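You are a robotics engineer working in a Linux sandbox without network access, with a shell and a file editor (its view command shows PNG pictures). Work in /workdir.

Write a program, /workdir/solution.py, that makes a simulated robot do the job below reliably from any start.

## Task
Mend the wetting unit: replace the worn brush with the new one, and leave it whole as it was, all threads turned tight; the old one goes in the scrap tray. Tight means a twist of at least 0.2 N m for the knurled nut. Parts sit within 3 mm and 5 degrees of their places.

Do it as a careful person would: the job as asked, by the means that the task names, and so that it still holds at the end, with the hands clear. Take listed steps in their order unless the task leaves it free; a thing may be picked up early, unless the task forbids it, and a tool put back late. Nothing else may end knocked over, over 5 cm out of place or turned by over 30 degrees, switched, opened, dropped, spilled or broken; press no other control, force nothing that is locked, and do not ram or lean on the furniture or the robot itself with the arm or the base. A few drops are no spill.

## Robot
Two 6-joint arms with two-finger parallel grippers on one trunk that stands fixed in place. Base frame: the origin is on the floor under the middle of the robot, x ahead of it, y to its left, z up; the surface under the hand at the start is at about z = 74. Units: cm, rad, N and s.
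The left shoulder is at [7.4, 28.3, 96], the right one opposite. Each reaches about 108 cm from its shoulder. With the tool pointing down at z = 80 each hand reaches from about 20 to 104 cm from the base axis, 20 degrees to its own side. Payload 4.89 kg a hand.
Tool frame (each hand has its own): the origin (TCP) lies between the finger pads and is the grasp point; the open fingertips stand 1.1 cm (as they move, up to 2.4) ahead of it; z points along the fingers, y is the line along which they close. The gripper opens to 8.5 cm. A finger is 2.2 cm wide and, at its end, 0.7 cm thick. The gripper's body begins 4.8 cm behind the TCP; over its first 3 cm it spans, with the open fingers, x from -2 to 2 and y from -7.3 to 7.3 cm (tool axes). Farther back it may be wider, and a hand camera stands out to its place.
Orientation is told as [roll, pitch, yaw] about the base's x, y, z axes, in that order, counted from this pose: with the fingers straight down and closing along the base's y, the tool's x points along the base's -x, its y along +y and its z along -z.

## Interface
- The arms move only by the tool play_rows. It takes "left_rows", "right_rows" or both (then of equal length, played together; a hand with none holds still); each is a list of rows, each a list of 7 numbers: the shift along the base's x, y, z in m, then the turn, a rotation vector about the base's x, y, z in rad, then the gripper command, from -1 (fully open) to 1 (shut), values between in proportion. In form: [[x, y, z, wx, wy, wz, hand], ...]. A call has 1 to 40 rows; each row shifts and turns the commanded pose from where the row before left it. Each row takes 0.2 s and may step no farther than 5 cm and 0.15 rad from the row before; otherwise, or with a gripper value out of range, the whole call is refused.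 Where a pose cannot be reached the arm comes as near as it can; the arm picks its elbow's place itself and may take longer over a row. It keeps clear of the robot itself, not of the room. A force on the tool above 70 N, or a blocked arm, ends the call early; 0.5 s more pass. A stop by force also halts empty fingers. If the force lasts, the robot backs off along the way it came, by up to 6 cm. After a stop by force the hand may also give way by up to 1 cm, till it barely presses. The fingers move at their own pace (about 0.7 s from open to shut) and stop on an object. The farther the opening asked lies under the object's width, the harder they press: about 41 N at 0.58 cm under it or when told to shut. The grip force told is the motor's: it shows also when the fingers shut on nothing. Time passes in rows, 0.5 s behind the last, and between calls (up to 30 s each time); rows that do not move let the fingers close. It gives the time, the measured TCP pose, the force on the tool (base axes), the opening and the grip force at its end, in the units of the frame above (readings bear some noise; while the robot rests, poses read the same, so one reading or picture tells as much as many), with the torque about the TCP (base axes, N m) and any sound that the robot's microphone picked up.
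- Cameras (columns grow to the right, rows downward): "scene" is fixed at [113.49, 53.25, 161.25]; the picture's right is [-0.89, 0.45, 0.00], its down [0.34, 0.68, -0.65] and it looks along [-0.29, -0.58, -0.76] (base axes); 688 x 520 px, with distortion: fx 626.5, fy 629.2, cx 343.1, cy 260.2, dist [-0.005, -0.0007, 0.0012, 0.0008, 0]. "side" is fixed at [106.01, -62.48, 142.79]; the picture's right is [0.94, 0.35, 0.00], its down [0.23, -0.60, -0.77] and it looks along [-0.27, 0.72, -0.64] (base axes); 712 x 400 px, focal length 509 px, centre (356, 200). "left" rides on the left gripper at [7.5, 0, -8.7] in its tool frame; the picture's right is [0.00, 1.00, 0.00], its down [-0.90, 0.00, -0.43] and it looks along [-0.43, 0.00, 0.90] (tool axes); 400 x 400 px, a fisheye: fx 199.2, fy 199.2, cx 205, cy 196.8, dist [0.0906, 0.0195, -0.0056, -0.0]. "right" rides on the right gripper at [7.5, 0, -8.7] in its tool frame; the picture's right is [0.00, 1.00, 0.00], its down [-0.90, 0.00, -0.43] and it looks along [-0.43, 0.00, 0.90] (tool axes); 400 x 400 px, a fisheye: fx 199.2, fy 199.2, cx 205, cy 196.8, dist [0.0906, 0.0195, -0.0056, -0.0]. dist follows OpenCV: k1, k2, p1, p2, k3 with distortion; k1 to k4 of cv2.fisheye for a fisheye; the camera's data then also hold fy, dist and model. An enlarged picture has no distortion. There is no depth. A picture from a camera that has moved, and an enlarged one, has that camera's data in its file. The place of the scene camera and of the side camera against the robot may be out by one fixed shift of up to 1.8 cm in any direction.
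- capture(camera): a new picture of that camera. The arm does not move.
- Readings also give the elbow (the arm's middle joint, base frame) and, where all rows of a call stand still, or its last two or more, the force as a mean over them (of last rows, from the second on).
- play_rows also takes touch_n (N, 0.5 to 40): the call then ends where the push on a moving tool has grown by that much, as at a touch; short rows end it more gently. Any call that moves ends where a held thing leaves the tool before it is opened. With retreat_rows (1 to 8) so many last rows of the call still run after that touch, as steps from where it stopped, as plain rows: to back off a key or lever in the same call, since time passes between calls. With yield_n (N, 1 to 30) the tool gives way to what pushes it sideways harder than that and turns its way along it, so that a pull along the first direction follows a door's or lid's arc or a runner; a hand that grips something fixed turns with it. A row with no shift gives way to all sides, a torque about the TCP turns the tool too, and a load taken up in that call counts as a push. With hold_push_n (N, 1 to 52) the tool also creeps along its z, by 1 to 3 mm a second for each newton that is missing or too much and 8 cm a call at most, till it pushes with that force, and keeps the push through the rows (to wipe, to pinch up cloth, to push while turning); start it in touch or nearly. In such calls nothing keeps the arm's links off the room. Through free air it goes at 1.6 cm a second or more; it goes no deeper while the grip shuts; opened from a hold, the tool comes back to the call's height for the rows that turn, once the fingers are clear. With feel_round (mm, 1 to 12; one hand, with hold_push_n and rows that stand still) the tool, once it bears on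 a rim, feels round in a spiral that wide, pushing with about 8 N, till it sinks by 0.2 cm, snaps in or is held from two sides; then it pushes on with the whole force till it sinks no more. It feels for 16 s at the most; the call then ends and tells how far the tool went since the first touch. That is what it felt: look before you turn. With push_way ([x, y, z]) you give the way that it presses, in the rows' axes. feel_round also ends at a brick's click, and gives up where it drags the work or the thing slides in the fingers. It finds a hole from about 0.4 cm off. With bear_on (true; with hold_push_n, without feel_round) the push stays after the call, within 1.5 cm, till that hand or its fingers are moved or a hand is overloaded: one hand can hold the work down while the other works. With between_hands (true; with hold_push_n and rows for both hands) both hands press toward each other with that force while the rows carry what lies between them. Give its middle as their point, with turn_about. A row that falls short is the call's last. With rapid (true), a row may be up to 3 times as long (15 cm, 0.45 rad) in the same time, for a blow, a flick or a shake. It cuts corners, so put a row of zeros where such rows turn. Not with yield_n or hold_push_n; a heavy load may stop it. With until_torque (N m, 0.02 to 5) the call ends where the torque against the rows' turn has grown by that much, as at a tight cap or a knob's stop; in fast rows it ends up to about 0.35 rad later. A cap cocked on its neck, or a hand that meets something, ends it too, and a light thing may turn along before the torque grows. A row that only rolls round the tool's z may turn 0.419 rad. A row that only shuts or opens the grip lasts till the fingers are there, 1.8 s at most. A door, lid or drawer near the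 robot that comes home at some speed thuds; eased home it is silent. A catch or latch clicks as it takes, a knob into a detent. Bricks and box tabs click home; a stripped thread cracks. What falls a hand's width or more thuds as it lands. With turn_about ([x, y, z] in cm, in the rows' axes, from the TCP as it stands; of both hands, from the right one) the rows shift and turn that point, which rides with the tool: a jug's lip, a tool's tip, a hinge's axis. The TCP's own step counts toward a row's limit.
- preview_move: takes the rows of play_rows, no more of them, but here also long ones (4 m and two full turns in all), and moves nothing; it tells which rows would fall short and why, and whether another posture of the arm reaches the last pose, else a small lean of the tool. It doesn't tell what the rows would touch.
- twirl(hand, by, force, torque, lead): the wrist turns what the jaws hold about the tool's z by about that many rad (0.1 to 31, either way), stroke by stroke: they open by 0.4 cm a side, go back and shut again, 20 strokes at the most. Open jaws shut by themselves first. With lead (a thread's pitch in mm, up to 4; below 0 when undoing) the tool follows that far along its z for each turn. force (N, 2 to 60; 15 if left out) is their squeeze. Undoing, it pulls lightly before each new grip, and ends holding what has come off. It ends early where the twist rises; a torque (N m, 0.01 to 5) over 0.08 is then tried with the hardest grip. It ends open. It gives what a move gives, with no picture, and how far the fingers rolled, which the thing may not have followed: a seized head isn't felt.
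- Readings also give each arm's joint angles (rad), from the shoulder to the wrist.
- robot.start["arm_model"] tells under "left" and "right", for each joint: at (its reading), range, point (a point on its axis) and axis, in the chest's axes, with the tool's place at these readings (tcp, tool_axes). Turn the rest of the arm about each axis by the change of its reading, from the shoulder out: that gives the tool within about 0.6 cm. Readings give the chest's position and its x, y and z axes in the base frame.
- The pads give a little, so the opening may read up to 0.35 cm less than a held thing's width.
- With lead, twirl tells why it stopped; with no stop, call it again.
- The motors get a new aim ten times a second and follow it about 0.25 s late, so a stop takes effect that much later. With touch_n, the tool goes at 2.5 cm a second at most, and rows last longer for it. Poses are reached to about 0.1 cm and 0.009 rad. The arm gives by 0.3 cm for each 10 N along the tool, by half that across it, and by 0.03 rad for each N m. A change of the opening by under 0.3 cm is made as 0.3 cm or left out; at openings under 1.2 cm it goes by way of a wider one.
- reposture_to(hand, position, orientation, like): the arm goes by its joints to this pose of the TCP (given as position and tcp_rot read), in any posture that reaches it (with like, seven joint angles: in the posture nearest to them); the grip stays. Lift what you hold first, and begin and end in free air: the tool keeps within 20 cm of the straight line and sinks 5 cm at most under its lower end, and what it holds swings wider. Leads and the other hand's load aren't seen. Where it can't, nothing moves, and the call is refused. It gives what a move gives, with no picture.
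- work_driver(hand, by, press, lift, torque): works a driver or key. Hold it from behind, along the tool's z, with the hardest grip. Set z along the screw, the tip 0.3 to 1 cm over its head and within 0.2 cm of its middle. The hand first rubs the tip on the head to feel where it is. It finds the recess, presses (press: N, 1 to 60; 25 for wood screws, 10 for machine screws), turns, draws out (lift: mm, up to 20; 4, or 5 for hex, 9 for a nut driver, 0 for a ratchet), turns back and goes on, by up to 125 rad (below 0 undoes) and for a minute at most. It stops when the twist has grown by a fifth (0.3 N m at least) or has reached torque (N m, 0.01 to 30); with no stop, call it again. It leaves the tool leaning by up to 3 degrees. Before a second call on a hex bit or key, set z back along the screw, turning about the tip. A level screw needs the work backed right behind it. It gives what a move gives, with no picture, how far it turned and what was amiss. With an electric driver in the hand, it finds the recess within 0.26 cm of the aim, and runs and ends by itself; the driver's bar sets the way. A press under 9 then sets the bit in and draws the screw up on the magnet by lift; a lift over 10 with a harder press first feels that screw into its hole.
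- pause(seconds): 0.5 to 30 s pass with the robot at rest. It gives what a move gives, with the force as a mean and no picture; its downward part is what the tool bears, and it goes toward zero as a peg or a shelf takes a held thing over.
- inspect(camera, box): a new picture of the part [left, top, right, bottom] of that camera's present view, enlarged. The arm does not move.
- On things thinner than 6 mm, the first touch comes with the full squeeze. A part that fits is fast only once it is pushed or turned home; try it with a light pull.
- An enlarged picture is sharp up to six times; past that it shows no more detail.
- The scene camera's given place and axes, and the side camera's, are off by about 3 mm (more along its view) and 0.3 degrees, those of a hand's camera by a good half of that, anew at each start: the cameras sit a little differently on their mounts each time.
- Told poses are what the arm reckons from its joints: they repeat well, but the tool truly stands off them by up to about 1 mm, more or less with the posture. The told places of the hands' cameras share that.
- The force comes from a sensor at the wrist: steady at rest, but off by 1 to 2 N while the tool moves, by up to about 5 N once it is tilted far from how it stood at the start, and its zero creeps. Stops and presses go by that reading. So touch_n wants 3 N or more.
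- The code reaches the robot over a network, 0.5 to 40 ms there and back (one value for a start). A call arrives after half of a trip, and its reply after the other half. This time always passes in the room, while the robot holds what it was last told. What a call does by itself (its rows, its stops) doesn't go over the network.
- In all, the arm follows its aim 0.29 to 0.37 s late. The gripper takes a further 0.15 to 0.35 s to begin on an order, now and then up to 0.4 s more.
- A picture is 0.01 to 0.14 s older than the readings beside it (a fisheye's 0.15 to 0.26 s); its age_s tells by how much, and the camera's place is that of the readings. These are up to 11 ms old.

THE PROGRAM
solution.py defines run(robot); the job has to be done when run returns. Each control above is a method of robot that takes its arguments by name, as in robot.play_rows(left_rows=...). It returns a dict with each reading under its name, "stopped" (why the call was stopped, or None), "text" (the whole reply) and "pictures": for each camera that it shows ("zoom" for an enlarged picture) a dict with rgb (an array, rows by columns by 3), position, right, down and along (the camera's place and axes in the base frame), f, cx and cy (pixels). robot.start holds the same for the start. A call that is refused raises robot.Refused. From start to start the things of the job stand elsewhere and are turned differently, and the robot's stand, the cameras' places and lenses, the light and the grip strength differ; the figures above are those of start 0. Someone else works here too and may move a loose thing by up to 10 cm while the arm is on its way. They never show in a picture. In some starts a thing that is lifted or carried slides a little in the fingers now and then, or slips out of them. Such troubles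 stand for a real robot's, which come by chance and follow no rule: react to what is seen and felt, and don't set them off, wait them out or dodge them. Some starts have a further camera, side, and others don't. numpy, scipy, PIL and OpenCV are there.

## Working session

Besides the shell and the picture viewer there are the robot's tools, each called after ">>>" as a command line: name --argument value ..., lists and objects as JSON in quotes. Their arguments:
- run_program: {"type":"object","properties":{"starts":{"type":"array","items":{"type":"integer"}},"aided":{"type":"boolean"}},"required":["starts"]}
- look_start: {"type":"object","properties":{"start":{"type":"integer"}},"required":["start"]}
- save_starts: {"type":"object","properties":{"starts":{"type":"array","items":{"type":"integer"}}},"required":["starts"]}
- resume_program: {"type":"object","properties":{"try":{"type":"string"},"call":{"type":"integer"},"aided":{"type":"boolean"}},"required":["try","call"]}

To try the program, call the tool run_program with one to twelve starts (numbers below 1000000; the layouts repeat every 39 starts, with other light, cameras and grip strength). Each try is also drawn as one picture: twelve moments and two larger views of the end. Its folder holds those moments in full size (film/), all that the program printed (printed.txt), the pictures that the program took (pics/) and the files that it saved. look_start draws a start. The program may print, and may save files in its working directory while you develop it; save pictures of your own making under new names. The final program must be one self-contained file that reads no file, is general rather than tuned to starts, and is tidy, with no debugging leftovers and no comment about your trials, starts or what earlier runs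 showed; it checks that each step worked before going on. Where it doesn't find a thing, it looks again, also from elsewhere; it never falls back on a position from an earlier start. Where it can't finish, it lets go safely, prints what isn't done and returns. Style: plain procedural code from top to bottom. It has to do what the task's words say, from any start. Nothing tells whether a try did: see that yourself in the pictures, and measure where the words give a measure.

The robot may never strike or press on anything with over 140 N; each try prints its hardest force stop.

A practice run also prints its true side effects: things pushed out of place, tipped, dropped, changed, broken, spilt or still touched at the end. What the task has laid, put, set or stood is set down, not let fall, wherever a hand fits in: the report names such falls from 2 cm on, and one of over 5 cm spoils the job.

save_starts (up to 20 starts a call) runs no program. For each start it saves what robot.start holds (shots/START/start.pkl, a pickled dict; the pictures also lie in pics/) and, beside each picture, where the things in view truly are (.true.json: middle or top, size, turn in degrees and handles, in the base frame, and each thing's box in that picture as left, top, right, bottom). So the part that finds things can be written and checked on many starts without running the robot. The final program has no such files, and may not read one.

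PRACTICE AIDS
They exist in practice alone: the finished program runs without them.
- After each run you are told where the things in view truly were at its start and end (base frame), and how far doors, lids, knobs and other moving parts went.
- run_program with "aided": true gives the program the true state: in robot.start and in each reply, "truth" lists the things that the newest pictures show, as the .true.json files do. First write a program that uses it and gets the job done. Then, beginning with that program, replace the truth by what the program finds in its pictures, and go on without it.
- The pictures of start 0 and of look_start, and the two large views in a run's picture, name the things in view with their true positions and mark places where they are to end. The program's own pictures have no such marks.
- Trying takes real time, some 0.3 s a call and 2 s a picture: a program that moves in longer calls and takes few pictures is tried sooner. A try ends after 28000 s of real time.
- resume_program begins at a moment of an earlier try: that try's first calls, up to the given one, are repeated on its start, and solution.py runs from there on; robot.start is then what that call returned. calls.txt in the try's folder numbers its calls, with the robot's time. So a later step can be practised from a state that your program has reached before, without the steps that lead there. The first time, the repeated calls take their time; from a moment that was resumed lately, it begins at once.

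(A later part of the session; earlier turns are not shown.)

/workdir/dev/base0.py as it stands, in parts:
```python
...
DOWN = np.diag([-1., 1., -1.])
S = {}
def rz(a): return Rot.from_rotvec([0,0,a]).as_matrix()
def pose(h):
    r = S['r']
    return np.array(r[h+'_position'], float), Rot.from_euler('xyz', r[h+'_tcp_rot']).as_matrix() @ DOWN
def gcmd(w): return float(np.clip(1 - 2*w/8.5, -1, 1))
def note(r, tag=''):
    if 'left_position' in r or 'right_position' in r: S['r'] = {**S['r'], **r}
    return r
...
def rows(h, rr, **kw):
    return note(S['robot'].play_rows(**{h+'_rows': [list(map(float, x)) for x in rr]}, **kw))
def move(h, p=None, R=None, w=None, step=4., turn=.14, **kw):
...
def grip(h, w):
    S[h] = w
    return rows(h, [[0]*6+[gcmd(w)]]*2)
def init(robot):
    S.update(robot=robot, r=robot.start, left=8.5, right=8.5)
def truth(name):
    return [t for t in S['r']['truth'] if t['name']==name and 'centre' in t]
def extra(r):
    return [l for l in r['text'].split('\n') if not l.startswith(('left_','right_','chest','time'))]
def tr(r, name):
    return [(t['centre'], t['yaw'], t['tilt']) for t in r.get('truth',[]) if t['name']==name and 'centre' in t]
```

View /workdir/pics/m.png

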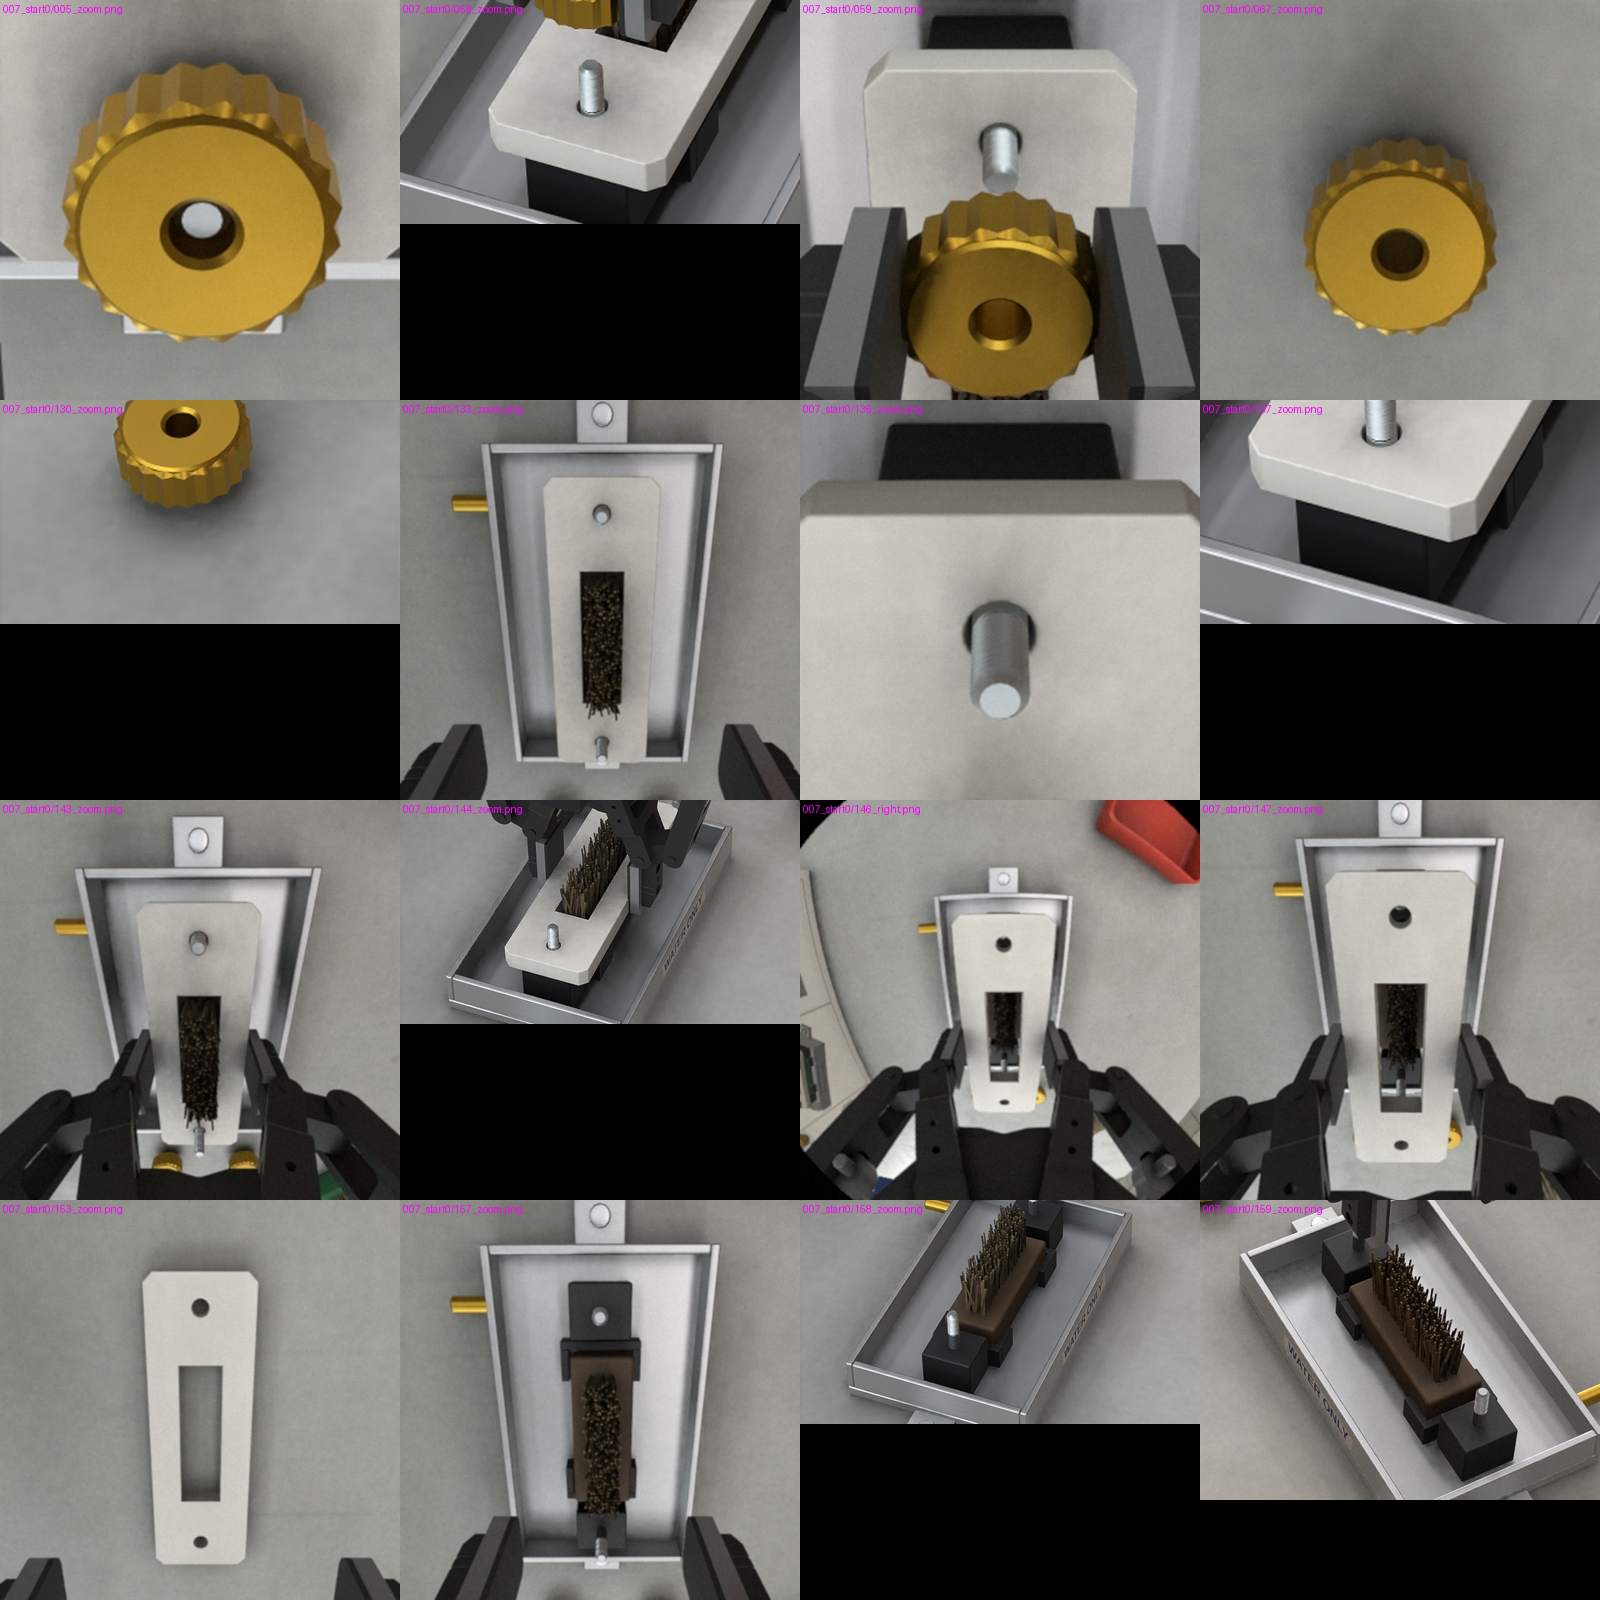

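View /workdir/pics/m2.png

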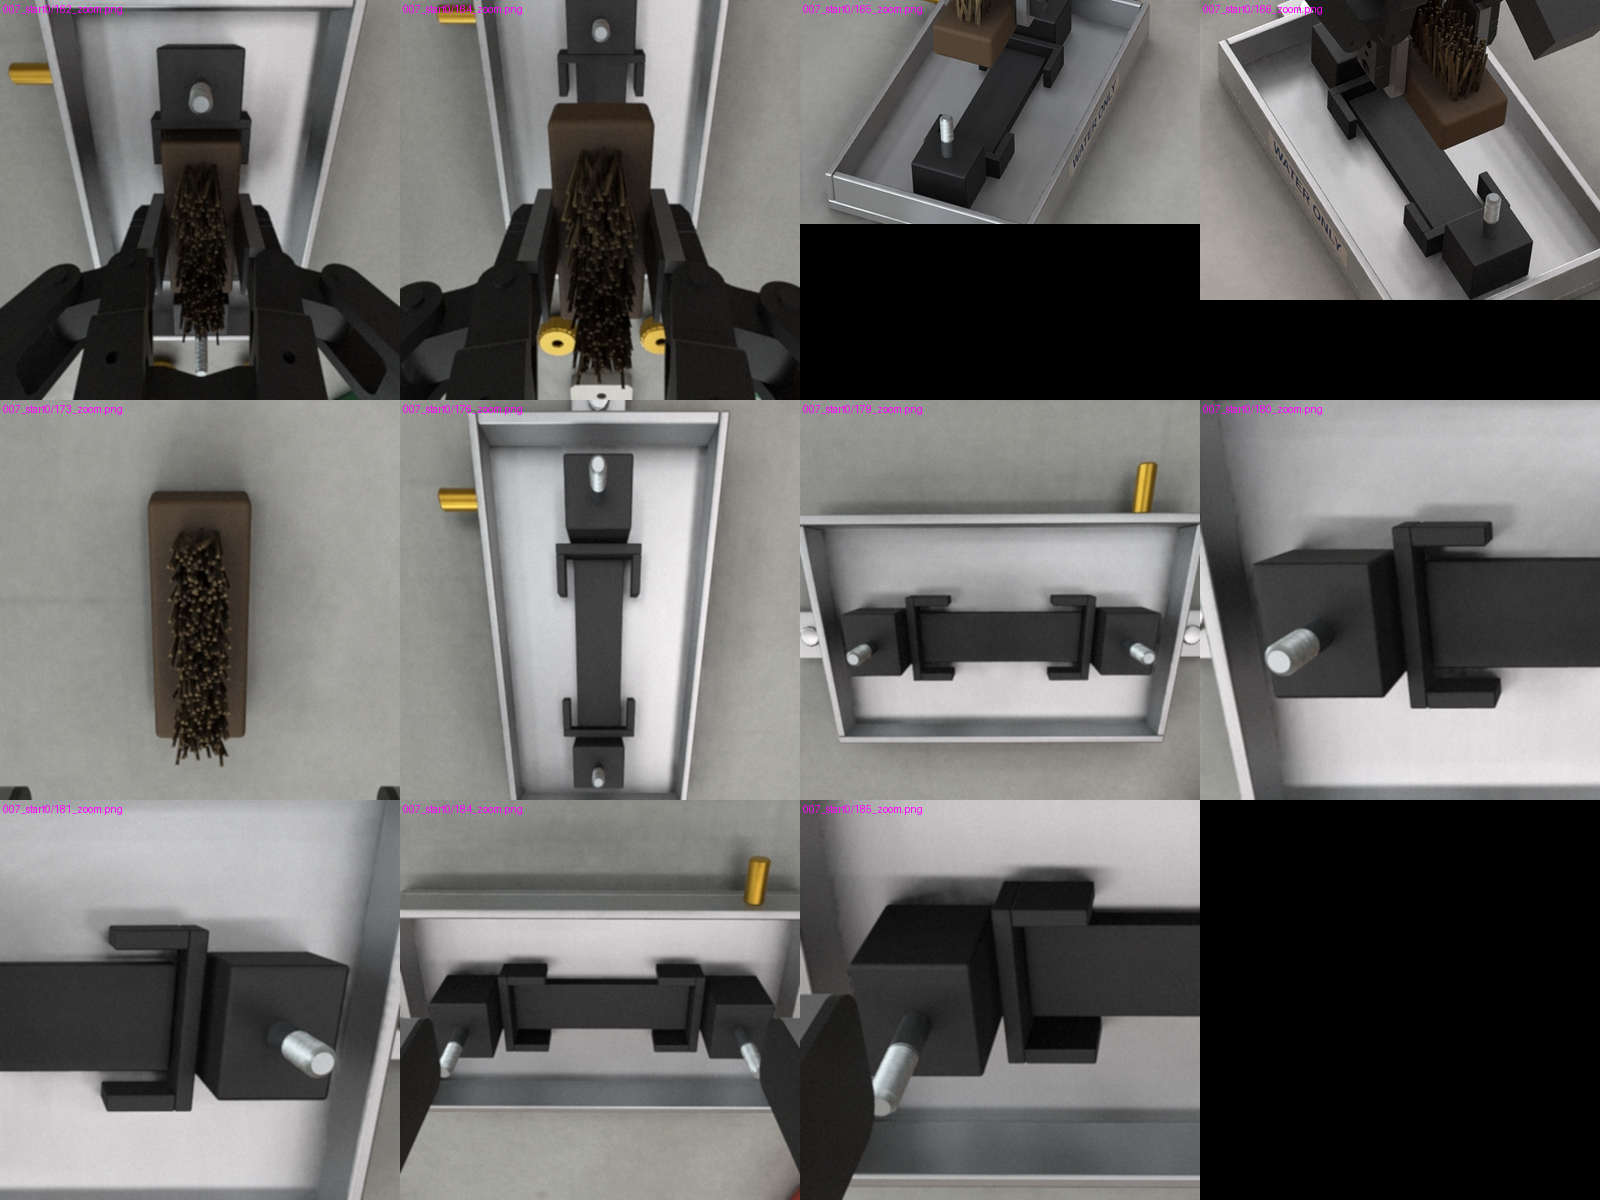

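```bash
cd /workdir; cat dev/base0.py > solution.py; cat >> solution.py <<'EOF'
def run(robot):
    init(robot); h='right'
    last={}
    def watch(tag, held=False):
        r=S['r']
        if r['stopped'] and 'as much as was asked' not in r['stopped']: print(tag, r['time'], r[h+'_position'], r[h+'_grip_width'], extra(r)[1:])
        for t in r['truth']:
            if 'centre' not in t or t['name']=='knurled nut': continue
            c=np.array(t['centre']); k=t['name']
            if held and k=='new brush':
                p,R=pose(h); c=R.T@(c-p); k='held'; last.pop('new brush',None)
            elif k=='new brush': last.pop('held',None)
            if k in last and (np.linalg.norm(c-last[k][0])>.2 or abs(t['tilt']-last[k][1])>1): print(tag, r['time'], k, np.round(last[k][0],1), '->', np.round(c,1), t['tilt'], t['yaw'], 'tcp', r[h+'_position'], r[h+'_grip_width'])
            last[k]=(c,t['tilt'])
    watch('start')
    p,_=pose(h)
    move(h,[p[0],p[1],108]); watch('up')
    b=truth('new brush')[0]; home=np.array(b['centre'][:2])
    d=home-[6,-42]; q=[6,-42]+d*min(1,80/np.linalg.norm(d))
    move(h,[*q,108]); watch('over')
    for i in range(7):
        for k in range(2):
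            b=truth('new brush')[0]; a=np.radians((b['yaw']+70)%180-70); R=rz(a)@DOWN; c=b['centre']
            move(h,[c[0],c[1],84],R,w=6); watch('hover%d'%i)
        move(h,[c[0],c[1],76.8],R,touch_n=5); watch('down%d'%i)
        grip(h,0); watch('grip%d'%i,True)
        if S['r'][h+'_grip_width']>1:
            for j,t in enumerate([[c[0],c[1],84],[c[0]-2,c[1]-12,84],[c[0]-2,c[1]-2,84],[*home,84],[*home,77.5]]):
                r=move(h,t,R); watch('carry%d.%d'%(i,j),not r['stopped'])
                if r['stopped']: print(tr(r,'new brush')); break
            else: move(h,[*home,76],R,touch_n=3,step=.3); watch('set',True)
        grip(h,6); watch('open'); p,_=pose(h); move(h,[p[0],p[1],85]); watch('away')
EOF
```

```text
(no output)
```

>>> run_program --starts '[4,7,9,10,11,15,17,18,46,48,49,57]' --aided true

```text
start 4: the program ran to its end; ended at 118 s after 80 calls; force stops 0; side effects: none; picture: runs/008_start4/film.png
truly, at the start (base frame, cm): new brush middle [82.2, -15.3, 76.3], turned 138.0 degrees; clamp plate middle [74.0, 0.0, 77.5], turned 90.0 degrees; knurled nut middle [74.0, -5.8, 78.9], turned 90.0 degrees; knurled nut middle [74.0, 5.8, 78.9], turned 90.0 degrees; worn brush middle [74.0, 0.0, 77.5], turned 90.0 degrees; scrap tray top [89.5, 18.8, 74.4], turned 100.0 degrees
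truly, at the end (base frame, cm): new brush middle [82.2, -15.3, 76.3], turned 138.0 degrees; clamp plate middle [74.0, 0.0, 77.5], turned 90.0 degrees; knurled nut middle [74.0, -5.8, 78.9], turned 90.0 degrees; knurled nut middle [74.0, 5.8, 78.9], turned 90.0 degrees; worn brush middle [74.0, 0.0, 77.5], turned 90.0 degrees; scrap tray top [89.5, 18.8, 74.4], turned 100.0 degrees; scrap tray middle [89.5, 18.8, 75.5], turned 100.0 degrees; leaflet middle [40.8, 1.7, 87.3], turned 91.0 degrees
hover0 5.5 new brush [ 82.2 -15.3  76.3] -> [ 77.4 -19.2  76.3] 0 136.0 tcp [82.14, -15.28, 83.99] 6.0
hover0 6.5 new brush [ 77.4 -19.2  76.3] -> [ 74.6 -21.5  76.3] 0 138.0 tcp [77.4, -19.23, 83.96] 6.04

start 7: the program ran to its end; ended at 121 s after 82 calls; force stops 0; side effects: none; picture: runs/008_start7/film.png
truly, at the start (base frame, cm): new brush middle [79.7, -27.8, 76.3], turned -44.0 degrees; clamp plate middle [74.0, -10.0, 77.5], turned 90.0 degrees; knurled nut middle [74.0, -15.8, 78.9], turned 90.0 degrees; knurled nut middle [74.0, -4.2, 78.9], turned 90.0 degrees; worn brush middle [74.0, -10.0, 77.5], turned 90.0 degrees; scrap tray top [85.3, 10.6, 74.4], turned 107.0 degrees; leaflet middle [50.7, -2.1, 87.3], turned 78.0 degrees; scrap tray middle [85.3, 10.6, 75.5], turned 107.0 degrees
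truly, at the end (base frame, cm): new brush middle [79.6, -27.8, 76.3], turned -44.0 degrees; clamp plate middle [74.0, -10.0, 77.5], turned 90.0 degrees; knurled nut middle [74.0, -15.8, 78.9], turned 90.0 degrees; knurled nut middle [74.0, -4.2, 78.9], turned 90.0 degrees; worn brush middle [74.0, -10.0, 77.5], turned 90.0 degrees; scrap tray top [85.3, 10.6, 74.4], turned 107.0 degrees; leaflet middle [50.7, -2.1, 87.3], turned 78.0 degrees; scrap tray middle [85.3, 10.6, 75.5], turned 107.0 degrees
carry1.1 31.3 [77.71, -39.27, 83.97] 0.0 ['stopped in row 4 (right hand): the held thing left the tool; the commanded pose is now the measured one']
[([78.9, -32.2, 76.3], -44.0, 0)]

start 9: the program ran to its end; ended at 114 s after 75 calls; force stops 0; side effects: none; picture: runs/008_start9/film.png
truly, at the start (base frame, cm): new brush middle [73.0, -29.1, 76.3], turned -26.0 degrees; clamp plate middle [69.0, -15.0, 77.5], turned 90.0 degrees; knurled nut middle [69.0, -20.8, 78.9], turned 90.0 degrees; knurled nut middle [69.0, -9.2, 78.9], turned 90.0 degrees; worn brush middle [69.0, -15.0, 77.5], turned 90.0 degrees; scrap tray top [82.0, 6.9, 74.4], turned 103.0 degrees; leaflet middle [46.1, -9.8, 87.3], turned 89.0 degrees; scrap tray middle [82.0, 6.9, 75.5], turned 103.0 degrees
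truly, at the end (base frame, cm): new brush middle [73.7, -29.5, 76.3], turned -42.0 degrees; clamp plate middle [69.0, -15.0, 77.5], turned 90.0 degrees; knurled nut middle [69.0, -20.8, 78.9], turned 90.0 degrees; knurled nut middle [69.0, -9.2, 78.9], turned 90.0 degrees; worn brush middle [69.0, -15.0, 77.5], turned 90.0 degrees; scrap tray top [82.0, 6.9, 74.4], turned 103.0 degrees; leaflet middle [46.1, -9.8, 87.3], turned 89.0 degrees; scrap tray middle [82.0, 6.9, 75.5], turned 103.0 degrees
hover0 5.6 new brush [ 73.  -29.1  76.3] -> [ 73.6 -29.1  76.4] 0 -26.0 tcp [72.93, -29.09, 84.06] 6.03
hover0 6.5 new brush [ 73.6 -29.1  76.4] -> [ 81.3 -29.3  76.3] 0 -28.0 tcp [73.6, -29.08, 84.02] 6.01
carry6.0 111.6 [73.03, -29.09, 83.98] 0.0 ['stopped in row 2 (right hand): the held thing left the tool; the commanded pose is now the measured one']
[([73.7, -29.5, 76.3], -42.0, 0)]

start 10: the program ran to its end; ended at 125 s after 86 calls; force stops 0; side effects: none; picture: runs/008_start10/film.png
truly, at the start (base frame, cm): new brush middle [84.7, -17.9, 76.3], turned -166.0 degrees; clamp plate middle [74.0, -5.0, 77.5], turned 90.0 degrees; knurled nut middle [74.0, -10.8, 78.9], turned 90.0 degrees; knurled nut middle [74.0, 0.8, 78.9], turned 90.0 degrees; worn brush middle [74.0, -5.0, 77.5], turned 90.0 degrees; scrap tray top [89.3, 13.8, 74.4], turned 89.0 degrees; leaflet middle [49.6, -10.7, 87.3], turned 91.0 degrees
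truly, at the end (base frame, cm): new brush middle [84.6, -17.8, 76.3], turned -166.0 degrees; clamp plate middle [74.0, -5.0, 77.5], turned 90.0 degrees; knurled nut middle [74.0, -10.8, 78.9], turned 90.0 degrees; knurled nut middle [74.0, 0.8, 78.9], turned 90.0 degrees; worn brush middle [74.0, -5.0, 77.5], turned 90.0 degrees; scrap tray top [89.3, 13.8, 74.4], turned 89.0 degrees; scrap tray middle [89.3, 13.8, 75.5], turned 89.0 degrees; leaflet middle [49.6, -10.7, 87.3], turned 91.0 degrees

start 11: the program ran to its end; ended at 129 s after 86 calls; force stops 0; side effects: none; picture: runs/008_start11/film.png
truly, at the start (base frame, cm): new brush middle [82.5, -24.7, 76.3], turned 174.0 degrees; clamp plate middle [74.0, 0.0, 77.5], turned 90.0 degrees; knurled nut middle [74.0, -5.8, 78.9], turned 90.0 degrees; knurled nut middle [74.0, 5.8, 78.9], turned 90.0 degrees; worn brush middle [74.0, 0.0, 77.5], turned 90.0 degrees; scrap tray top [87.0, 20.2, 74.4], turned 64.0 degrees; scrap tray middle [87.0, 20.2, 75.5], turned 64.0 degrees; leaflet middle [46.1, -54.9, 81.6], turned -80.0 degrees
truly, at the end (base frame, cm): new brush middle [82.5, -24.7, 76.3], turned 174.0 degrees; clamp plate middle [74.0, 0.0, 77.5], turned 90.0 degrees; knurled nut middle [74.0, -5.8, 78.9], turned 90.0 degrees; knurled nut middle [74.0, 5.8, 78.9], turned 90.0 degrees; worn brush middle [74.0, 0.0, 77.5], turned 90.0 degrees; scrap tray top [87.0, 20.2, 74.4], turned 64.0 degrees; scrap tray middle [87.0, 20.2, 75.5], turned 64.0 degrees

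start 15: the program ran to its end; ended at 125 s after 86 calls; force stops 0; side effects: none; picture: runs/008_start15/film.png
truly, at the start (base frame, cm): new brush middle [74.6, -23.9, 76.3], turned 131.0 degrees; clamp plate middle [69.0, -10.0, 77.5], turned 90.0 degrees; knurled nut middle [69.0, -15.8, 78.9], turned 90.0 degrees; knurled nut middle [69.0, -4.2, 78.9], turned 90.0 degrees; worn brush middle [69.0, -10.0, 77.5], turned 90.0 degrees; scrap tray top [65.7, 14.1, 74.4], turned 114.0 degrees; scrap tray middle [65.7, 14.1, 75.5], turned 114.0 degrees; leaflet middle [40.8, 0.7, 87.3], turned 82.0 degrees
truly, at the end (base frame, cm): new brush middle [74.6, -23.8, 76.3], turned 131.0 degrees; clamp plate middle [69.0, -10.0, 77.5], turned 90.0 degrees; knurled nut middle [69.0, -15.8, 78.9], turned 90.0 degrees; knurled nut middle [69.0, -4.2, 78.9], turned 90.0 degrees; worn brush middle [69.0, -10.0, 77.5], turned 90.0 degrees; scrap tray top [65.7, 14.1, 74.4], turned 114.0 degrees; scrap tray middle [65.7, 14.1, 75.5], turned 114.0 degrees; leaflet middle [40.8, 0.7, 87.3], turned 82.0 degrees
carry5.1 100.8 held [-0.1  0.1  0.4] -> [-0.1  0.   0.7] 0 131.0 tcp [72.73, -35.96, 84.06] 3.0
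carry6.0 115.9 held [0.1 0.  0.5] -> [0.1 0.1 1.1] 0 131.0 tcp [74.71, -23.91, 84.02] 3.0

start 17: the program ran to its end; ended at 125 s after 86 calls; force stops 0; side effects: none; picture: runs/008_start17/film.png
truly, at the start (base frame, cm): new brush middle [88.9, -11.9, 76.3], turned -23.0 degrees; clamp plate middle [74.0, -5.0, 77.5], turned 90.0 degrees; knurled nut middle [74.0, -10.8, 78.9], turned 90.0 degrees; knurled nut middle [74.0, 0.8, 78.9], turned 90.0 degrees; worn brush middle [74.0, -5.0, 77.5], turned 90.0 degrees; scrap tray top [81.3, 22.6, 74.4], turned 80.0 degrees; leaflet middle [44.3, -2.6, 87.3], turned 73.0 degrees; scrap tray middle [81.3, 22.6, 75.5], turned 80.0 degrees
truly, at the end (base frame, cm): new brush middle [88.9, -11.9, 76.3], turned -25.0 degrees; clamp plate middle [74.0, -5.0, 77.5], turned 90.0 degrees; knurled nut middle [74.0, -10.8, 78.9], turned 90.0 degrees; knurled nut middle [74.0, 0.8, 78.9], turned 90.0 degrees; worn brush middle [74.0, -5.0, 77.5], turned 90.0 degrees; scrap tray top [81.3, 22.6, 74.4], turned 80.0 degrees; leaflet middle [44.3, -2.6, 87.3], turned 73.0 degrees; scrap tray middle [81.3, 22.6, 75.5], turned 80.0 degrees

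start 18: the program ran to its end; ended at 125 s after 82 calls; force stops 0; side effects: none; picture: runs/008_start18/film.png
truly, at the start (base frame, cm): new brush middle [88.4, -38.9, 76.3], turned 106.0 degrees; clamp plate middle [79.0, -15.0, 77.5], turned 90.0 degrees; knurled nut middle [79.0, -20.8, 78.9], turned 90.0 degrees; knurled nut middle [79.0, -9.2, 78.9], turned 90.0 degrees; worn brush middle [79.0, -15.0, 77.5], turned 90.0 degrees; scrap tray top [79.3, 13.2, 74.4], turned 70.0 degrees; leaflet middle [47.9, -11.6, 87.3], turned 83.0 degrees; scrap tray middle [79.3, 13.2, 75.5], turned 70.0 degrees
truly, at the end (base frame, cm): new brush middle [88.3, -39.0, 76.3], turned 106.0 degrees; clamp plate middle [79.0, -15.0, 77.5], turned 90.0 degrees; knurled nut middle [79.0, -20.8, 78.9], turned 90.0 degrees; knurled nut middle [79.0, -9.2, 78.9], turned 90.0 degrees; worn brush middle [79.0, -15.0, 77.5], turned 90.0 degrees; scrap tray top [79.3, 13.2, 74.4], turned 70.0 degrees; leaflet middle [47.9, -11.6, 87.3], turned 83.0 degrees; scrap tray middle [79.3, 13.2, 75.5], turned 70.0 degrees
carry5.1 102.3 [86.77, -48.73, 83.97] 0.0 ['stopped in row 4 (right hand): the held thing left the tool; the commanded pose is now the measured one']
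[([87.8, -41.5, 76.3], 106.0, 0)]

start 46: the program ran to its end; ended at 121 s after 86 calls; force stops 0; side effects: none; picture: runs/008_start46/film.png
truly, at the start (base frame, cm): new brush middle [79.7, -27.8, 76.3], turned -44.0 degrees; clamp plate middle [74.0, -10.0, 77.5], turned 90.0 degrees; knurled nut middle [74.0, -15.8, 78.9], turned 90.0 degrees; knurled nut middle [74.0, -4.2, 78.9], turned 90.0 degrees; worn brush middle [74.0, -10.0, 77.5], turned 90.0 degrees; scrap tray top [85.3, 10.6, 74.4], turned 107.0 degrees; leaflet middle [50.7, -2.1, 87.3], turned 78.0 degrees; scrap tray middle [85.3, 10.6, 75.5], turned 107.0 degrees
truly, at the end (base frame, cm): new brush middle [79.7, -27.8, 76.3], turned -44.0 degrees; clamp plate middle [74.0, -10.0, 77.5], turned 90.0 degrees; knurled nut middle [74.0, -15.8, 78.9], turned 90.0 degrees; knurled nut middle [74.0, -4.2, 78.9], turned 90.0 degrees; worn brush middle [74.0, -10.0, 77.5], turned 90.0 degrees; scrap tray top [85.3, 10.6, 74.4], turned 107.0 degrees; leaflet middle [50.7, -2.1, 87.3], turned 78.0 degrees; scrap tray middle [85.3, 10.6, 75.5], turned 107.0 degrees

start 48: the program ran to its end; ended at 124 s after 86 calls; force stops 0; side effects: none; picture: runs/008_start48/film.png
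truly, at the start (base frame, cm): new brush middle [73.0, -29.0, 76.3], turned -26.0 degrees; clamp plate middle [69.0, -15.0, 77.5], turned 90.0 degrees; knurled nut middle [69.0, -20.8, 78.9], turned 90.0 degrees; knurled nut middle [69.0, -9.2, 78.9], turned 90.0 degrees; worn brush middle [69.0, -15.0, 77.5], turned 90.0 degrees; scrap tray top [82.0, 7.0, 74.4], turned 103.0 degrees; leaflet middle [46.1, -9.8, 87.3], turned 89.0 degrees; scrap tray middle [82.0, 7.0, 75.5], turned 103.0 degrees
truly, at the end (base frame, cm): new brush middle [73.1, -29.0, 76.3], turned -26.0 degrees; clamp plate middle [69.0, -15.0, 77.5], turned 90.0 degrees; knurled nut middle [69.0, -20.8, 78.9], turned 90.0 degrees; knurled nut middle [69.0, -9.2, 78.9], turned 90.0 degrees; worn brush middle [69.0, -15.0, 77.5], turned 90.0 degrees; scrap tray top [82.0, 7.0, 74.4], turned 103.0 degrees; leaflet middle [46.1, -9.8, 87.3], turned 89.0 degrees; scrap tray middle [82.0, 7.0, 75.5], turned 103.0 degrees

start 49: the program ran to its end; ended at 127 s after 86 calls; force stops 0; side effects: none; picture: runs/008_start49/film.png
truly, at the start (base frame, cm): new brush middle [84.7, -17.9, 76.3], turned -166.0 degrees; clamp plate middle [74.0, -5.0, 77.5], turned 90.0 degrees; knurled nut middle [74.0, -10.8, 78.9], turned 90.0 degrees; knurled nut middle [74.0, 0.8, 78.9], turned 90.0 degrees; worn brush middle [74.0, -5.0, 77.5], turned 90.0 degrees; scrap tray top [89.3, 13.8, 74.4], turned 89.0 degrees; leaflet middle [49.6, -10.7, 87.3], turned 91.0 degrees
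truly, at the end (base frame, cm): new brush middle [84.7, -18.0, 76.3], turned -166.0 degrees; clamp plate middle [74.0, -5.0, 77.5], turned 90.0 degrees; knurled nut middle [74.0, -10.8, 78.9], turned 90.0 degrees; knurled nut middle [74.0, 0.8, 78.9], turned 90.0 degrees; worn brush middle [74.0, -5.0, 77.5], turned 90.0 degrees; scrap tray top [89.3, 13.8, 74.4], turned 89.0 degrees; scrap tray middle [89.3, 13.8, 75.5], turned 89.0 degrees; leaflet middle [49.6, -10.7, 87.3], turned 91.0 degrees
hover0 6.1 new brush [ 84.7 -17.9  76.3] -> [ 90.1 -17.3  76.3] 0 -166.0 tcp [84.76, -17.88, 83.97] 6.05

start 57: the program ran to its end; ended at 123 s after 80 calls; force stops 0; side effects: none; picture: runs/008_start57/film.png
truly, at the start (base frame, cm): new brush middle [88.4, -38.9, 76.3], turned 106.0 degrees; clamp plate middle [79.0, -15.0, 77.5], turned 90.0 degrees; knurled nut middle [79.0, -20.8, 78.9], turned 90.0 degrees; knurled nut middle [79.0, -9.2, 78.9], turned 90.0 degrees; worn brush middle [79.0, -15.0, 77.5], turned 90.0 degrees; scrap tray top [79.3, 13.2, 74.4], turned 70.0 degrees; leaflet middle [47.9, -11.6, 87.3], turned 83.0 degrees; scrap tray middle [79.3, 13.2, 75.5], turned 70.0 degrees
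truly, at the end (base frame, cm): new brush middle [88.5, -38.9, 76.3], turned 106.0 degrees; clamp plate middle [79.0, -15.0, 77.5], turned 90.0 degrees; knurled nut middle [79.0, -20.8, 78.9], turned 90.0 degrees; knurled nut middle [79.0, -9.2, 78.9], turned 90.0 degrees; worn brush middle [79.0, -15.0, 77.5], turned 90.0 degrees; scrap tray top [79.3, 13.2, 74.4], turned 70.0 degrees; leaflet middle [47.9, -11.6, 87.3], turned 83.0 degrees; scrap tray middle [79.3, 13.2, 75.5], turned 70.0 degrees
hover0 6.8 new brush [ 88.4 -38.9  76.3] -> [ 91.6 -40.8  76.3] 0 108.0 tcp [88.51, -38.83, 83.97] 6.05
hover0 7.6 new brush [ 91.6 -40.8  76.3] -> [ 95.9 -43.4  76.3] 0 109.0 tcp [91.55, -40.86, 83.91] 6.05
```

```bash
cd /workdir; cat >> dev/base0.py <<'EOF'
def project(pic, P):
    d = np.atleast_2d(P) - pic['position']
    x, y, z = d@pic['right'], d@pic['down'], d@pic['along']
    if pic.get('model')=='fisheye':
        r=np.hypot(x,y)+1e-9; t=np.arctan2(r,z); k=pic['dist']
        s=t*(1+k[0]*t**2+k[1]*t**4+k[2]*t**6+k[3]*t**8)/r
    else: s=1/z
    return np.stack([pic['cx']+pic['f']*x*s, pic['cy']+pic.get('fy',pic['f'])*y*s],1)
def zoom(cam, P, rad):
    if 'pic'+cam not in S: S['pic'+cam]=S['robot'].capture(camera=cam)['pictures'][cam]
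    pic = dict(S['pic'+cam])
    if cam in ('left','right'):
        p,R=pose(cam); pic.update(position=p+R@[7.5,0,-8.7], right=R@[0,1,0], down=R@[-.9027,0,-.4304], along=R@[-.4304,0,.9027])
    a=np.linspace(0,6.28,16); uv=project(pic, np.array(P)+rad*np.stack([np.cos(a),np.sin(a),0*a],1))
    H,W=pic['rgb'].shape[:2]
    b=np.clip([*uv.min(0),*uv.max(0)],0,[W,H,W,H])
    return S['robot'].inspect(camera=cam, box=[int(x) for x in b])
def go(h,p,R=None,**kw):
    move(h,p,R,**kw); return move(h,p,R)
def show(tag, h):
    r = S['r']
    print(tag, r['time'], r[h+'_position'], r[h+'_tcp_rot'], 'F', r[h+'_ft_force'], 'M', r[h+'_moment'], 'w', r[h+'_grip_width'], (r['stopped'] or '')[28:70])
EOF
cat dev/base0.py > solution.py; cat >> solution.py <<'EOF'
def run(robot):
    init(robot); h='right'
    note(robot.pause(seconds=.5))
    R=rz(-np.pi/2)@DOWN; R2=rz(np.pi/2)@DOWN
    move(h,[90,-33,85],R,w=6); move(h,[90,-33,76.8],R); grip(h,0); move(h,[90,-33,84],R); move(h,[79,0,84],R)
    for dx,dy in [(.25,0),(.15,0),(-.15,0),(.08,0),(0,.25),(0,.15),(0,-.15),(0,0)]:
        go(h,[79+dx,dy,80.3],R); c0=tr(S['r'],'worn brush'); r=move(h,[79+dx,dy,77.5],R,touch_n=4,step=.2); print('brush',dx,dy,r[h+'_position'],r[h+'_ft_force'],r[h+'_moment'],c0)
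        p,_=pose(h)
        if dx or dy: move(h,[p[0],p[1],80.3])
    grip(h,5); move(h,[79,0,85]); move(h,[79,-28,85],R,w=7); go(h,[79,-28,76.35],R); grip(h,0); move(h,[79,-28,84],R); move(h,[79,0,84],R)
    for dx,dy in [(.25,0),(.15,0),(-.15,0),(0,.25),(0,.15),(0,-.15),(0,0)]:
        go(h,[79+dx,dy,83],R); c0=tr(S['r'],'clamp plate'); r=move(h,[79+dx,dy,78.5],R,touch_n=4,step=.2); print('plate',dx,dy,r[h+'_position'],r[h+'_ft_force'],r[h+'_moment'],c0)
        p,_=pose(h)
        if dx or dy: move(h,[p[0],p[1],83])
    grip(h,7); move(h,[79,0,85]); move(h,[76,-15.1,85],R,w=5); go(h,[76,-15.1,76.8],R); grip(h,0); move(h,[76,-15,84],R); move(h,[79,-12,84],DOWN); move(h,[79,-5.8,84],R2)
    for dx,dy in [(.3,0),(.2,0),(.1,0),(0,.2),(0,-.1),(0,0)]:
        go(h,[79+dx,-5.8+dy,83],R2); c0=tr(S['r'],'knurled nut')[0]; r=move(h,[79+dx,-5.8+dy,80.5],R2,touch_n=4,step=.15); print('nut',dx,dy,r[h+'_position'],r[h+'_ft_force'],r[h+'_moment'],c0)
        p,_=pose(h)
        if dx or dy: move(h,[p[0],p[1],83])
EOF
```

```text
(no output)
```

>>> resume_program --try "007_start0" --call 155 --aided true

```text
start 0: the program ran to its end; ended at 432 s after 104 calls; force stops 0; side effects: brush nut is still touched; picture: runs/009_start0/film.png
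truly, at the start (base frame, cm): new brush middle [93.3, -18.3, 76.3], turned 49.0 degrees; clamp plate middle [79.0, 0.0, 77.5], turned 90.0 degrees; knurled nut middle [79.0, -5.8, 78.9], turned 90.0 degrees; knurled nut middle [79.0, 5.8, 78.9], turned 90.0 degrees; worn brush middle [79.0, 0.0, 77.5], turned 90.0 degrees; scrap tray top [93.2, 18.6, 74.4], turned 69.0 degrees; leaflet middle [49.7, -7.6, 87.3], turned 89.0 degrees; scrap tray middle [93.2, 18.6, 75.5], turned 69.0 degrees
truly, at the end (base frame, cm): new brush middle [93.3, -18.3, 76.3], turned 49.0 degrees; clamp plate middle [79.0, 0.1, 77.5], turned 90.0 degrees; knurled nut middle [79.0, -5.8, 79.5], turned -88.0 degrees; knurled nut middle [83.0, -14.9, 74.8], turned 90.0 degrees; worn brush middle [79.1, 0.0, 77.5], turned 90.0 degrees; scrap tray top [93.2, 18.6, 74.4], turned 69.0 degrees; leaflet middle [49.7, -7.6, 87.3], turned 89.0 degrees; scrap tray middle [93.2, 18.6, 75.5], turned 69.0 degrees
brush 0.25 0 [79.2, -0.05, 78.76] [0.0, 0.2, 1.0] [-0.01, 0.0, 0.02] [([79.2, -0.1, 79.8], 90.0, 0)]
brush 0.15 0 [79.09, -0.03, 78.77] [0.0, 0.0, 0.8] [0.01, -0.03, 0.01] [([79.2, -0.1, 79.8], 90.0, 0)]
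brush -0.15 0 [78.85, 0.02, 78.75] [-0.3, 0.0, 1.8] [-0.03, -0.01, 0.0] [([78.9, 0.0, 79.9], 90.0, 0)]
brush 0.08 0 [79.15, -0.03, 78.78] [0.1, 0.2, 0.7] [0.01, 0.0, 0.01] [([79.2, 0.0, 79.8], 90.0, 1)]
brush 0 0.25 [78.95, 0.18, 78.72] [0.3, -0.6, 0.8] [0.11, 0.05, 0.0] [([79.0, 0.3, 79.8], 90.0, 1)]
brush 0 0.15 [79.0, 0.19, 78.71] [0.3, -0.7, 0.9] [0.09, 0.03, 0.0] [([79.0, 0.0, 79.8], 90.0, 0)]
brush 0 -0.15 [79.03, -0.16, 78.75] [0.0, 0.3, 1.4] [-0.07, 0.03, 0.02] [([79.0, -0.2, 79.7], 90.0, 0)]
brush 0 0 [79.04, -0.01, 78.09] [-0.4, -0.3, 1.3] [0.02, -0.06, 0.02] [([79.0, 0.0, 79.8], 90.0, 1)]
plate 0.25 0 [79.23, -0.01, 81.81] [0.3, -0.4, 0.5] [0.07, 0.08, 0.03] [([79.2, 0.0, 81.2], 90.0, 0)]
plate 0.15 0 [79.18, 0.02, 81.81] [-0.8, -0.3, 0.7] [0.05, -0.04, -0.04] [([79.2, 0.1, 81.1], 90.0, 0)]
plate -0.15 0 [78.89, 0.02, 81.34] [0.6, 0.0, -0.5] [0.0, 0.01, 0.02] [([78.8, 0.1, 81.2], 90.0, 0)]
plate 0 0.25 [79.02, 0.24, 81.81] [-0.3, -0.9, 1.2] [-0.03, -0.03, -0.02] [([79.0, 0.3, 81.2], 90.0, 0)]
plate 0 0.15 [79.03, 0.05, 80.41] [-0.4, -0.5, 1.2] [0.01, 0.0, 0.02] [([79.0, 0.1, 81.2], 90.0, 0)]
plate 0 -0.15 [79.02, -0.13, 80.41] [-0.1, -0.1, 0.3] [0.09, -0.04, 0.01] [([79.0, -0.1, 81.1], 90.0, 0)]
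plate 0 0 [78.97, 0.0, 79.41] [-0.6, 0.1, 1.6] [-0.1, -0.03, 0.0] [([79.0, 0.1, 81.2], 90.0, 0)]
nut 0.3 0 [79.31, -5.75, 82.35] [-0.1, 0.1, 1.2] [0.02, -0.04, 0.0] ([79.4, -5.8, 81.0], -89.0, 1)
nut 0.2 0 [79.16, -5.75, 82.24] [-0.7, -0.5, 1.1] [-0.01, 0.02, 0.01] ([79.1, -5.8, 81.0], -88.0, 0)
nut 0.1 0 [79.05, -5.79, 82.15] [-0.9, -0.2, 0.1] [0.04, -0.03, 0.01] ([79.1, -5.8, 81.0], -88.0, 0)
nut 0 0.2 [79.05, -5.51, 82.35] [-0.3, -0.4, 1.2] [0.05, -0.02, 0.01] ([79.1, -5.5, 81.0], -88.0, 0)
nut 0 -0.1 [78.98, -5.86, 82.21] [-0.2, -0.3, -0.5] [0.03, -0.03, 0.0] ([79.0, -5.9, 81.0], -88.0, 0)
nut 0 0 [78.97, -5.81, 81.51] [-0.3, 0.3, 0.9] [0.0, -0.01, 0.0] ([79.0, -5.8, 80.9], -88.0, 0)
```

```bash
cd /workdir; tail -3 runs/009_start0/calls.txt; cat dev/base0.py > solution.py; cat >> solution.py <<'EOF'
def run(robot):
    init(robot); h='right'; S[h]=0
    note(robot.pause(seconds=.5))
    R=rz(-np.pi/2)@DOWN; R2=rz(np.pi/2)@DOWN
    z=81.45
    for i in range(16):
        r=rows(h,[[0,0,-.0005/8,0,0,-np.pi/8,1]]*8, until_torque=.15, **({'hold_push_n':4} if i==0 else {})); 
        if i<2 or i>9 or r['stopped']: show('turn%d'%i,h); print(tr(r,'knurled nut')[0], extra(r)[1:])
        if r['stopped']: break
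        if i<2:
            r=rows(h,[[0,0,.001,0,0,0,1]]*2); show('pull',h); r=rows(h,[[0,0,-.001,0,0,0,1]]*2)
        z-=.05
        rows(h,[[0,0,0,0,0,0,gcmd(3.6)]]+[[0,0,.009,0,0,0,gcmd(3.6)]]*2+[[0,0,0,0,0,np.pi/8,gcmd(3.6)]]*8); S[h]=3.6
        move(h,[79,-5.8,z],R2,step=1); grip(h,0)
    for i in range(30):
        r=rows(h,[[0,0,0,0,0,-.04,1]]); print(r[h+'_tcp_rot'][2], r[h+'_moment'][2], tr(r,'knurled nut')[0][1], extra(r)[1:], end='; ')
    grip(h,3.3); move(h,[79,-5.8,85]); move(h,None,R)
    print()
    for ax,st in ((0,.0002),(0,-.0002),(2,-.0004),(0,0)):
        for i in range(10 if st else 3):
            v=[0]*6+[gcmd(3.3)]; v[ax]=st
            r=rows(h,[v]); print(ax,st,r[h+'_position'], r[h+'_tcp_rot'], r[h+'_joint angles'])
EOF
```

```text
257 427.8 s play_rows
258 428.7 s play_rows
259 431.9 s play_rows
```

>>> resume_program --try "009_start0" --call 259 --aided true

```text
start 0: the program ran to its end; ended at 596 s after 120 calls; force stops 0; side effects: none; picture: runs/010_start0/film.png
truly, at the start (base frame, cm): new brush middle [93.3, -18.3, 76.3], turned 49.0 degrees; clamp plate middle [79.0, 0.0, 77.5], turned 90.0 degrees; knurled nut middle [79.0, -5.8, 78.9], turned 90.0 degrees; knurled nut middle [79.0, 5.8, 78.9], turned 90.0 degrees; worn brush middle [79.0, 0.0, 77.5], turned 90.0 degrees; scrap tray top [93.2, 18.6, 74.4], turned 69.0 degrees; leaflet middle [49.7, -7.6, 87.3], turned 89.0 degrees; scrap tray middle [93.2, 18.6, 75.5], turned 69.0 degrees
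truly, at the end (base frame, cm): new brush middle [93.3, -18.3, 76.3], turned 49.0 degrees; clamp plate middle [79.0, 0.1, 77.5], turned 90.0 degrees; knurled nut middle [79.0, -5.8, 78.9], turned -121.0 degrees; knurled nut middle [83.0, -14.9, 74.8], turned 90.0 degrees; worn brush middle [79.1, 0.1, 77.5], turned 90.0 degrees; scrap tray top [93.2, 18.6, 74.4], turned 69.0 degrees; leaflet middle [49.7, -7.6, 87.3], turned 89.0 degrees; scrap tray middle [93.2, 18.6, 75.5], turned 69.0 degrees
67] [0.295, 0.911, 0.0, 0.991, 1.901, 1.567, 1.862]
0 0.0002 [79.17, -5.61, 84.98] [-0.003, 0.002, -1.567] [0.295, 0.911, 0.0, 0.993, 1.901, 1.567, 1.862]
0 -0.0002 [79.17, -5.61, 84.98] [-0.003, 0.002, -1.567] [0.295, 0.911, 0.0, 0.991, 1.901, 1.567, 1.862]
0 -0.0002 [79.17, -5.61, 84.98] [-0.003, 0.002, -1.567] [0.295, 0.911, 0.0, 0.993, 1.901, 1.567, 1.862]
0 -0.0002 [79.17, -5.61, 84.98] [-0.003, 0.002, -1.567] [0.295, 0.911, 0.0, 0.993, 1.901, 1.567, 1.862]
0 -0.0002 [79.17, -5.61, 84.98] [-0.003, 0.002, -1.567] [0.295, 0.911, 0.0, 0.993, 1.901, 1.567, 1.862]
0 -0.0002 [78.99, -5.68, 85.01] [-0.003, 0.002, -1.567] [0.295, 0.908, 0.0, 1.0, 1.904, 1.567, 1.862]
0 -0.0002 [78.99, -5.67, 85.0] [-0.003, 0.002, -1.567] [0.295, 0.908, 0.0, 1.0, 1.904, 1.567, 1.862]
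0 -0.0002 [78.99, -5.67, 85.0] [-0.003, 0.002, -1.567] [0.295, 0.908, 0.0, 1.0, 1.904, 1.567, 1.862]
0 -0.0002 [78.99, -5.67, 85.0] [-0.003, 0.002, -1.567] [0.295, 0.908, 0.0, 1.0, 1.904, 1.567, 1.862]
0 -0.0002 [78.99, -5.68, 85.0] [-0.003, 0.002, -1.567] [0.295, 0.908, 0.0, 1.0, 1.904, 1.567, 1.862]
0 -0.0002 [78.99, -5.67, 85.0] [-0.003, 0.002, -1.567] [0.295, 0.908, 0.0, 1.0, 1.904, 1.567, 1.862]
2 -0.0004 [78.98, -5.67, 84.98] [-0.003, 0.002, -1.567] [0.295, 0.908, 0.0, 1.0, 1.904, 1.567, 1.862]
2 -0.0004 [78.9, -5.63, 84.93] [-0.003, 0.002, -1.567] [0.297, 0.908, 0.0, 1.004, 1.908, 1.567, 1.864]
2 -0.0004 [78.9, -5.63, 84.92] [-0.003, 0.002, -1.567] [0.297, 0.908, 0.0, 1.004, 1.908, 1.567, 1.864]
2 -0.0004 [78.94, -5.64, 84.8] [-0.003, 0.002, -1.567] [0.297, 0.908, 0.0, 1.004, 1.909, 1.567, 1.864]
2 -0.0004 [78.94, -5.64, 84.8] [-0.003, 0.002, -1.567] [0.297, 0.908, 0.0, 1.004, 1.909, 1.567, 1.864]
2 -0.0004 [78.94, -5.64, 84.8] [-0.003, 0.002, -1.567] [0.297, 0.908, 0.0, 1.004, 1.909, 1.567, 1.864]
2 -0.0004 [78.91, -5.64, 84.68] [-0.003, 0.002, -1.567] [0.297, 0.909, 0.0, 1.005, 1.911, 1.567, 1.864]
2 -0.0004 [78.91, -5.64, 84.69] [-0.003, 0.002, -1.567] [0.297, 0.909, 0.0, 1.005, 1.911, 1.567, 1.864]
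2 -0.0004 [78.92, -5.63, 84.6] [-0.003, 0.002, -1.567] [0.297, 0.909, 0.0, 1.005, 1.913, 1.567, 1.864]
2 -0.0004 [78.92, -5.63, 84.6] [-0.003, 0.002, -1.567] [0.297, 0.909, 0.0, 1.005, 1.913, 1.567, 1.864]
0 0 [78.92, -5.63, 84.6] [-0.003, 0.002, -1.567] [0.297, 0.909, 0.0, 1.005, 1.913, 1.567, 1.864]
0 0 [78.92, -5.63, 84.6] [-0.003, 0.002, -1.567] [0.297, 0.909, 0.0, 1.005, 1.913, 1.567, 1.864]
0 0 [78.92, -5.63, 84.6] [-0.003, 0.002, -1.567] [0.297, 0.909, 0.0, 1.005, 1.913, 1.567, 1.864]
```

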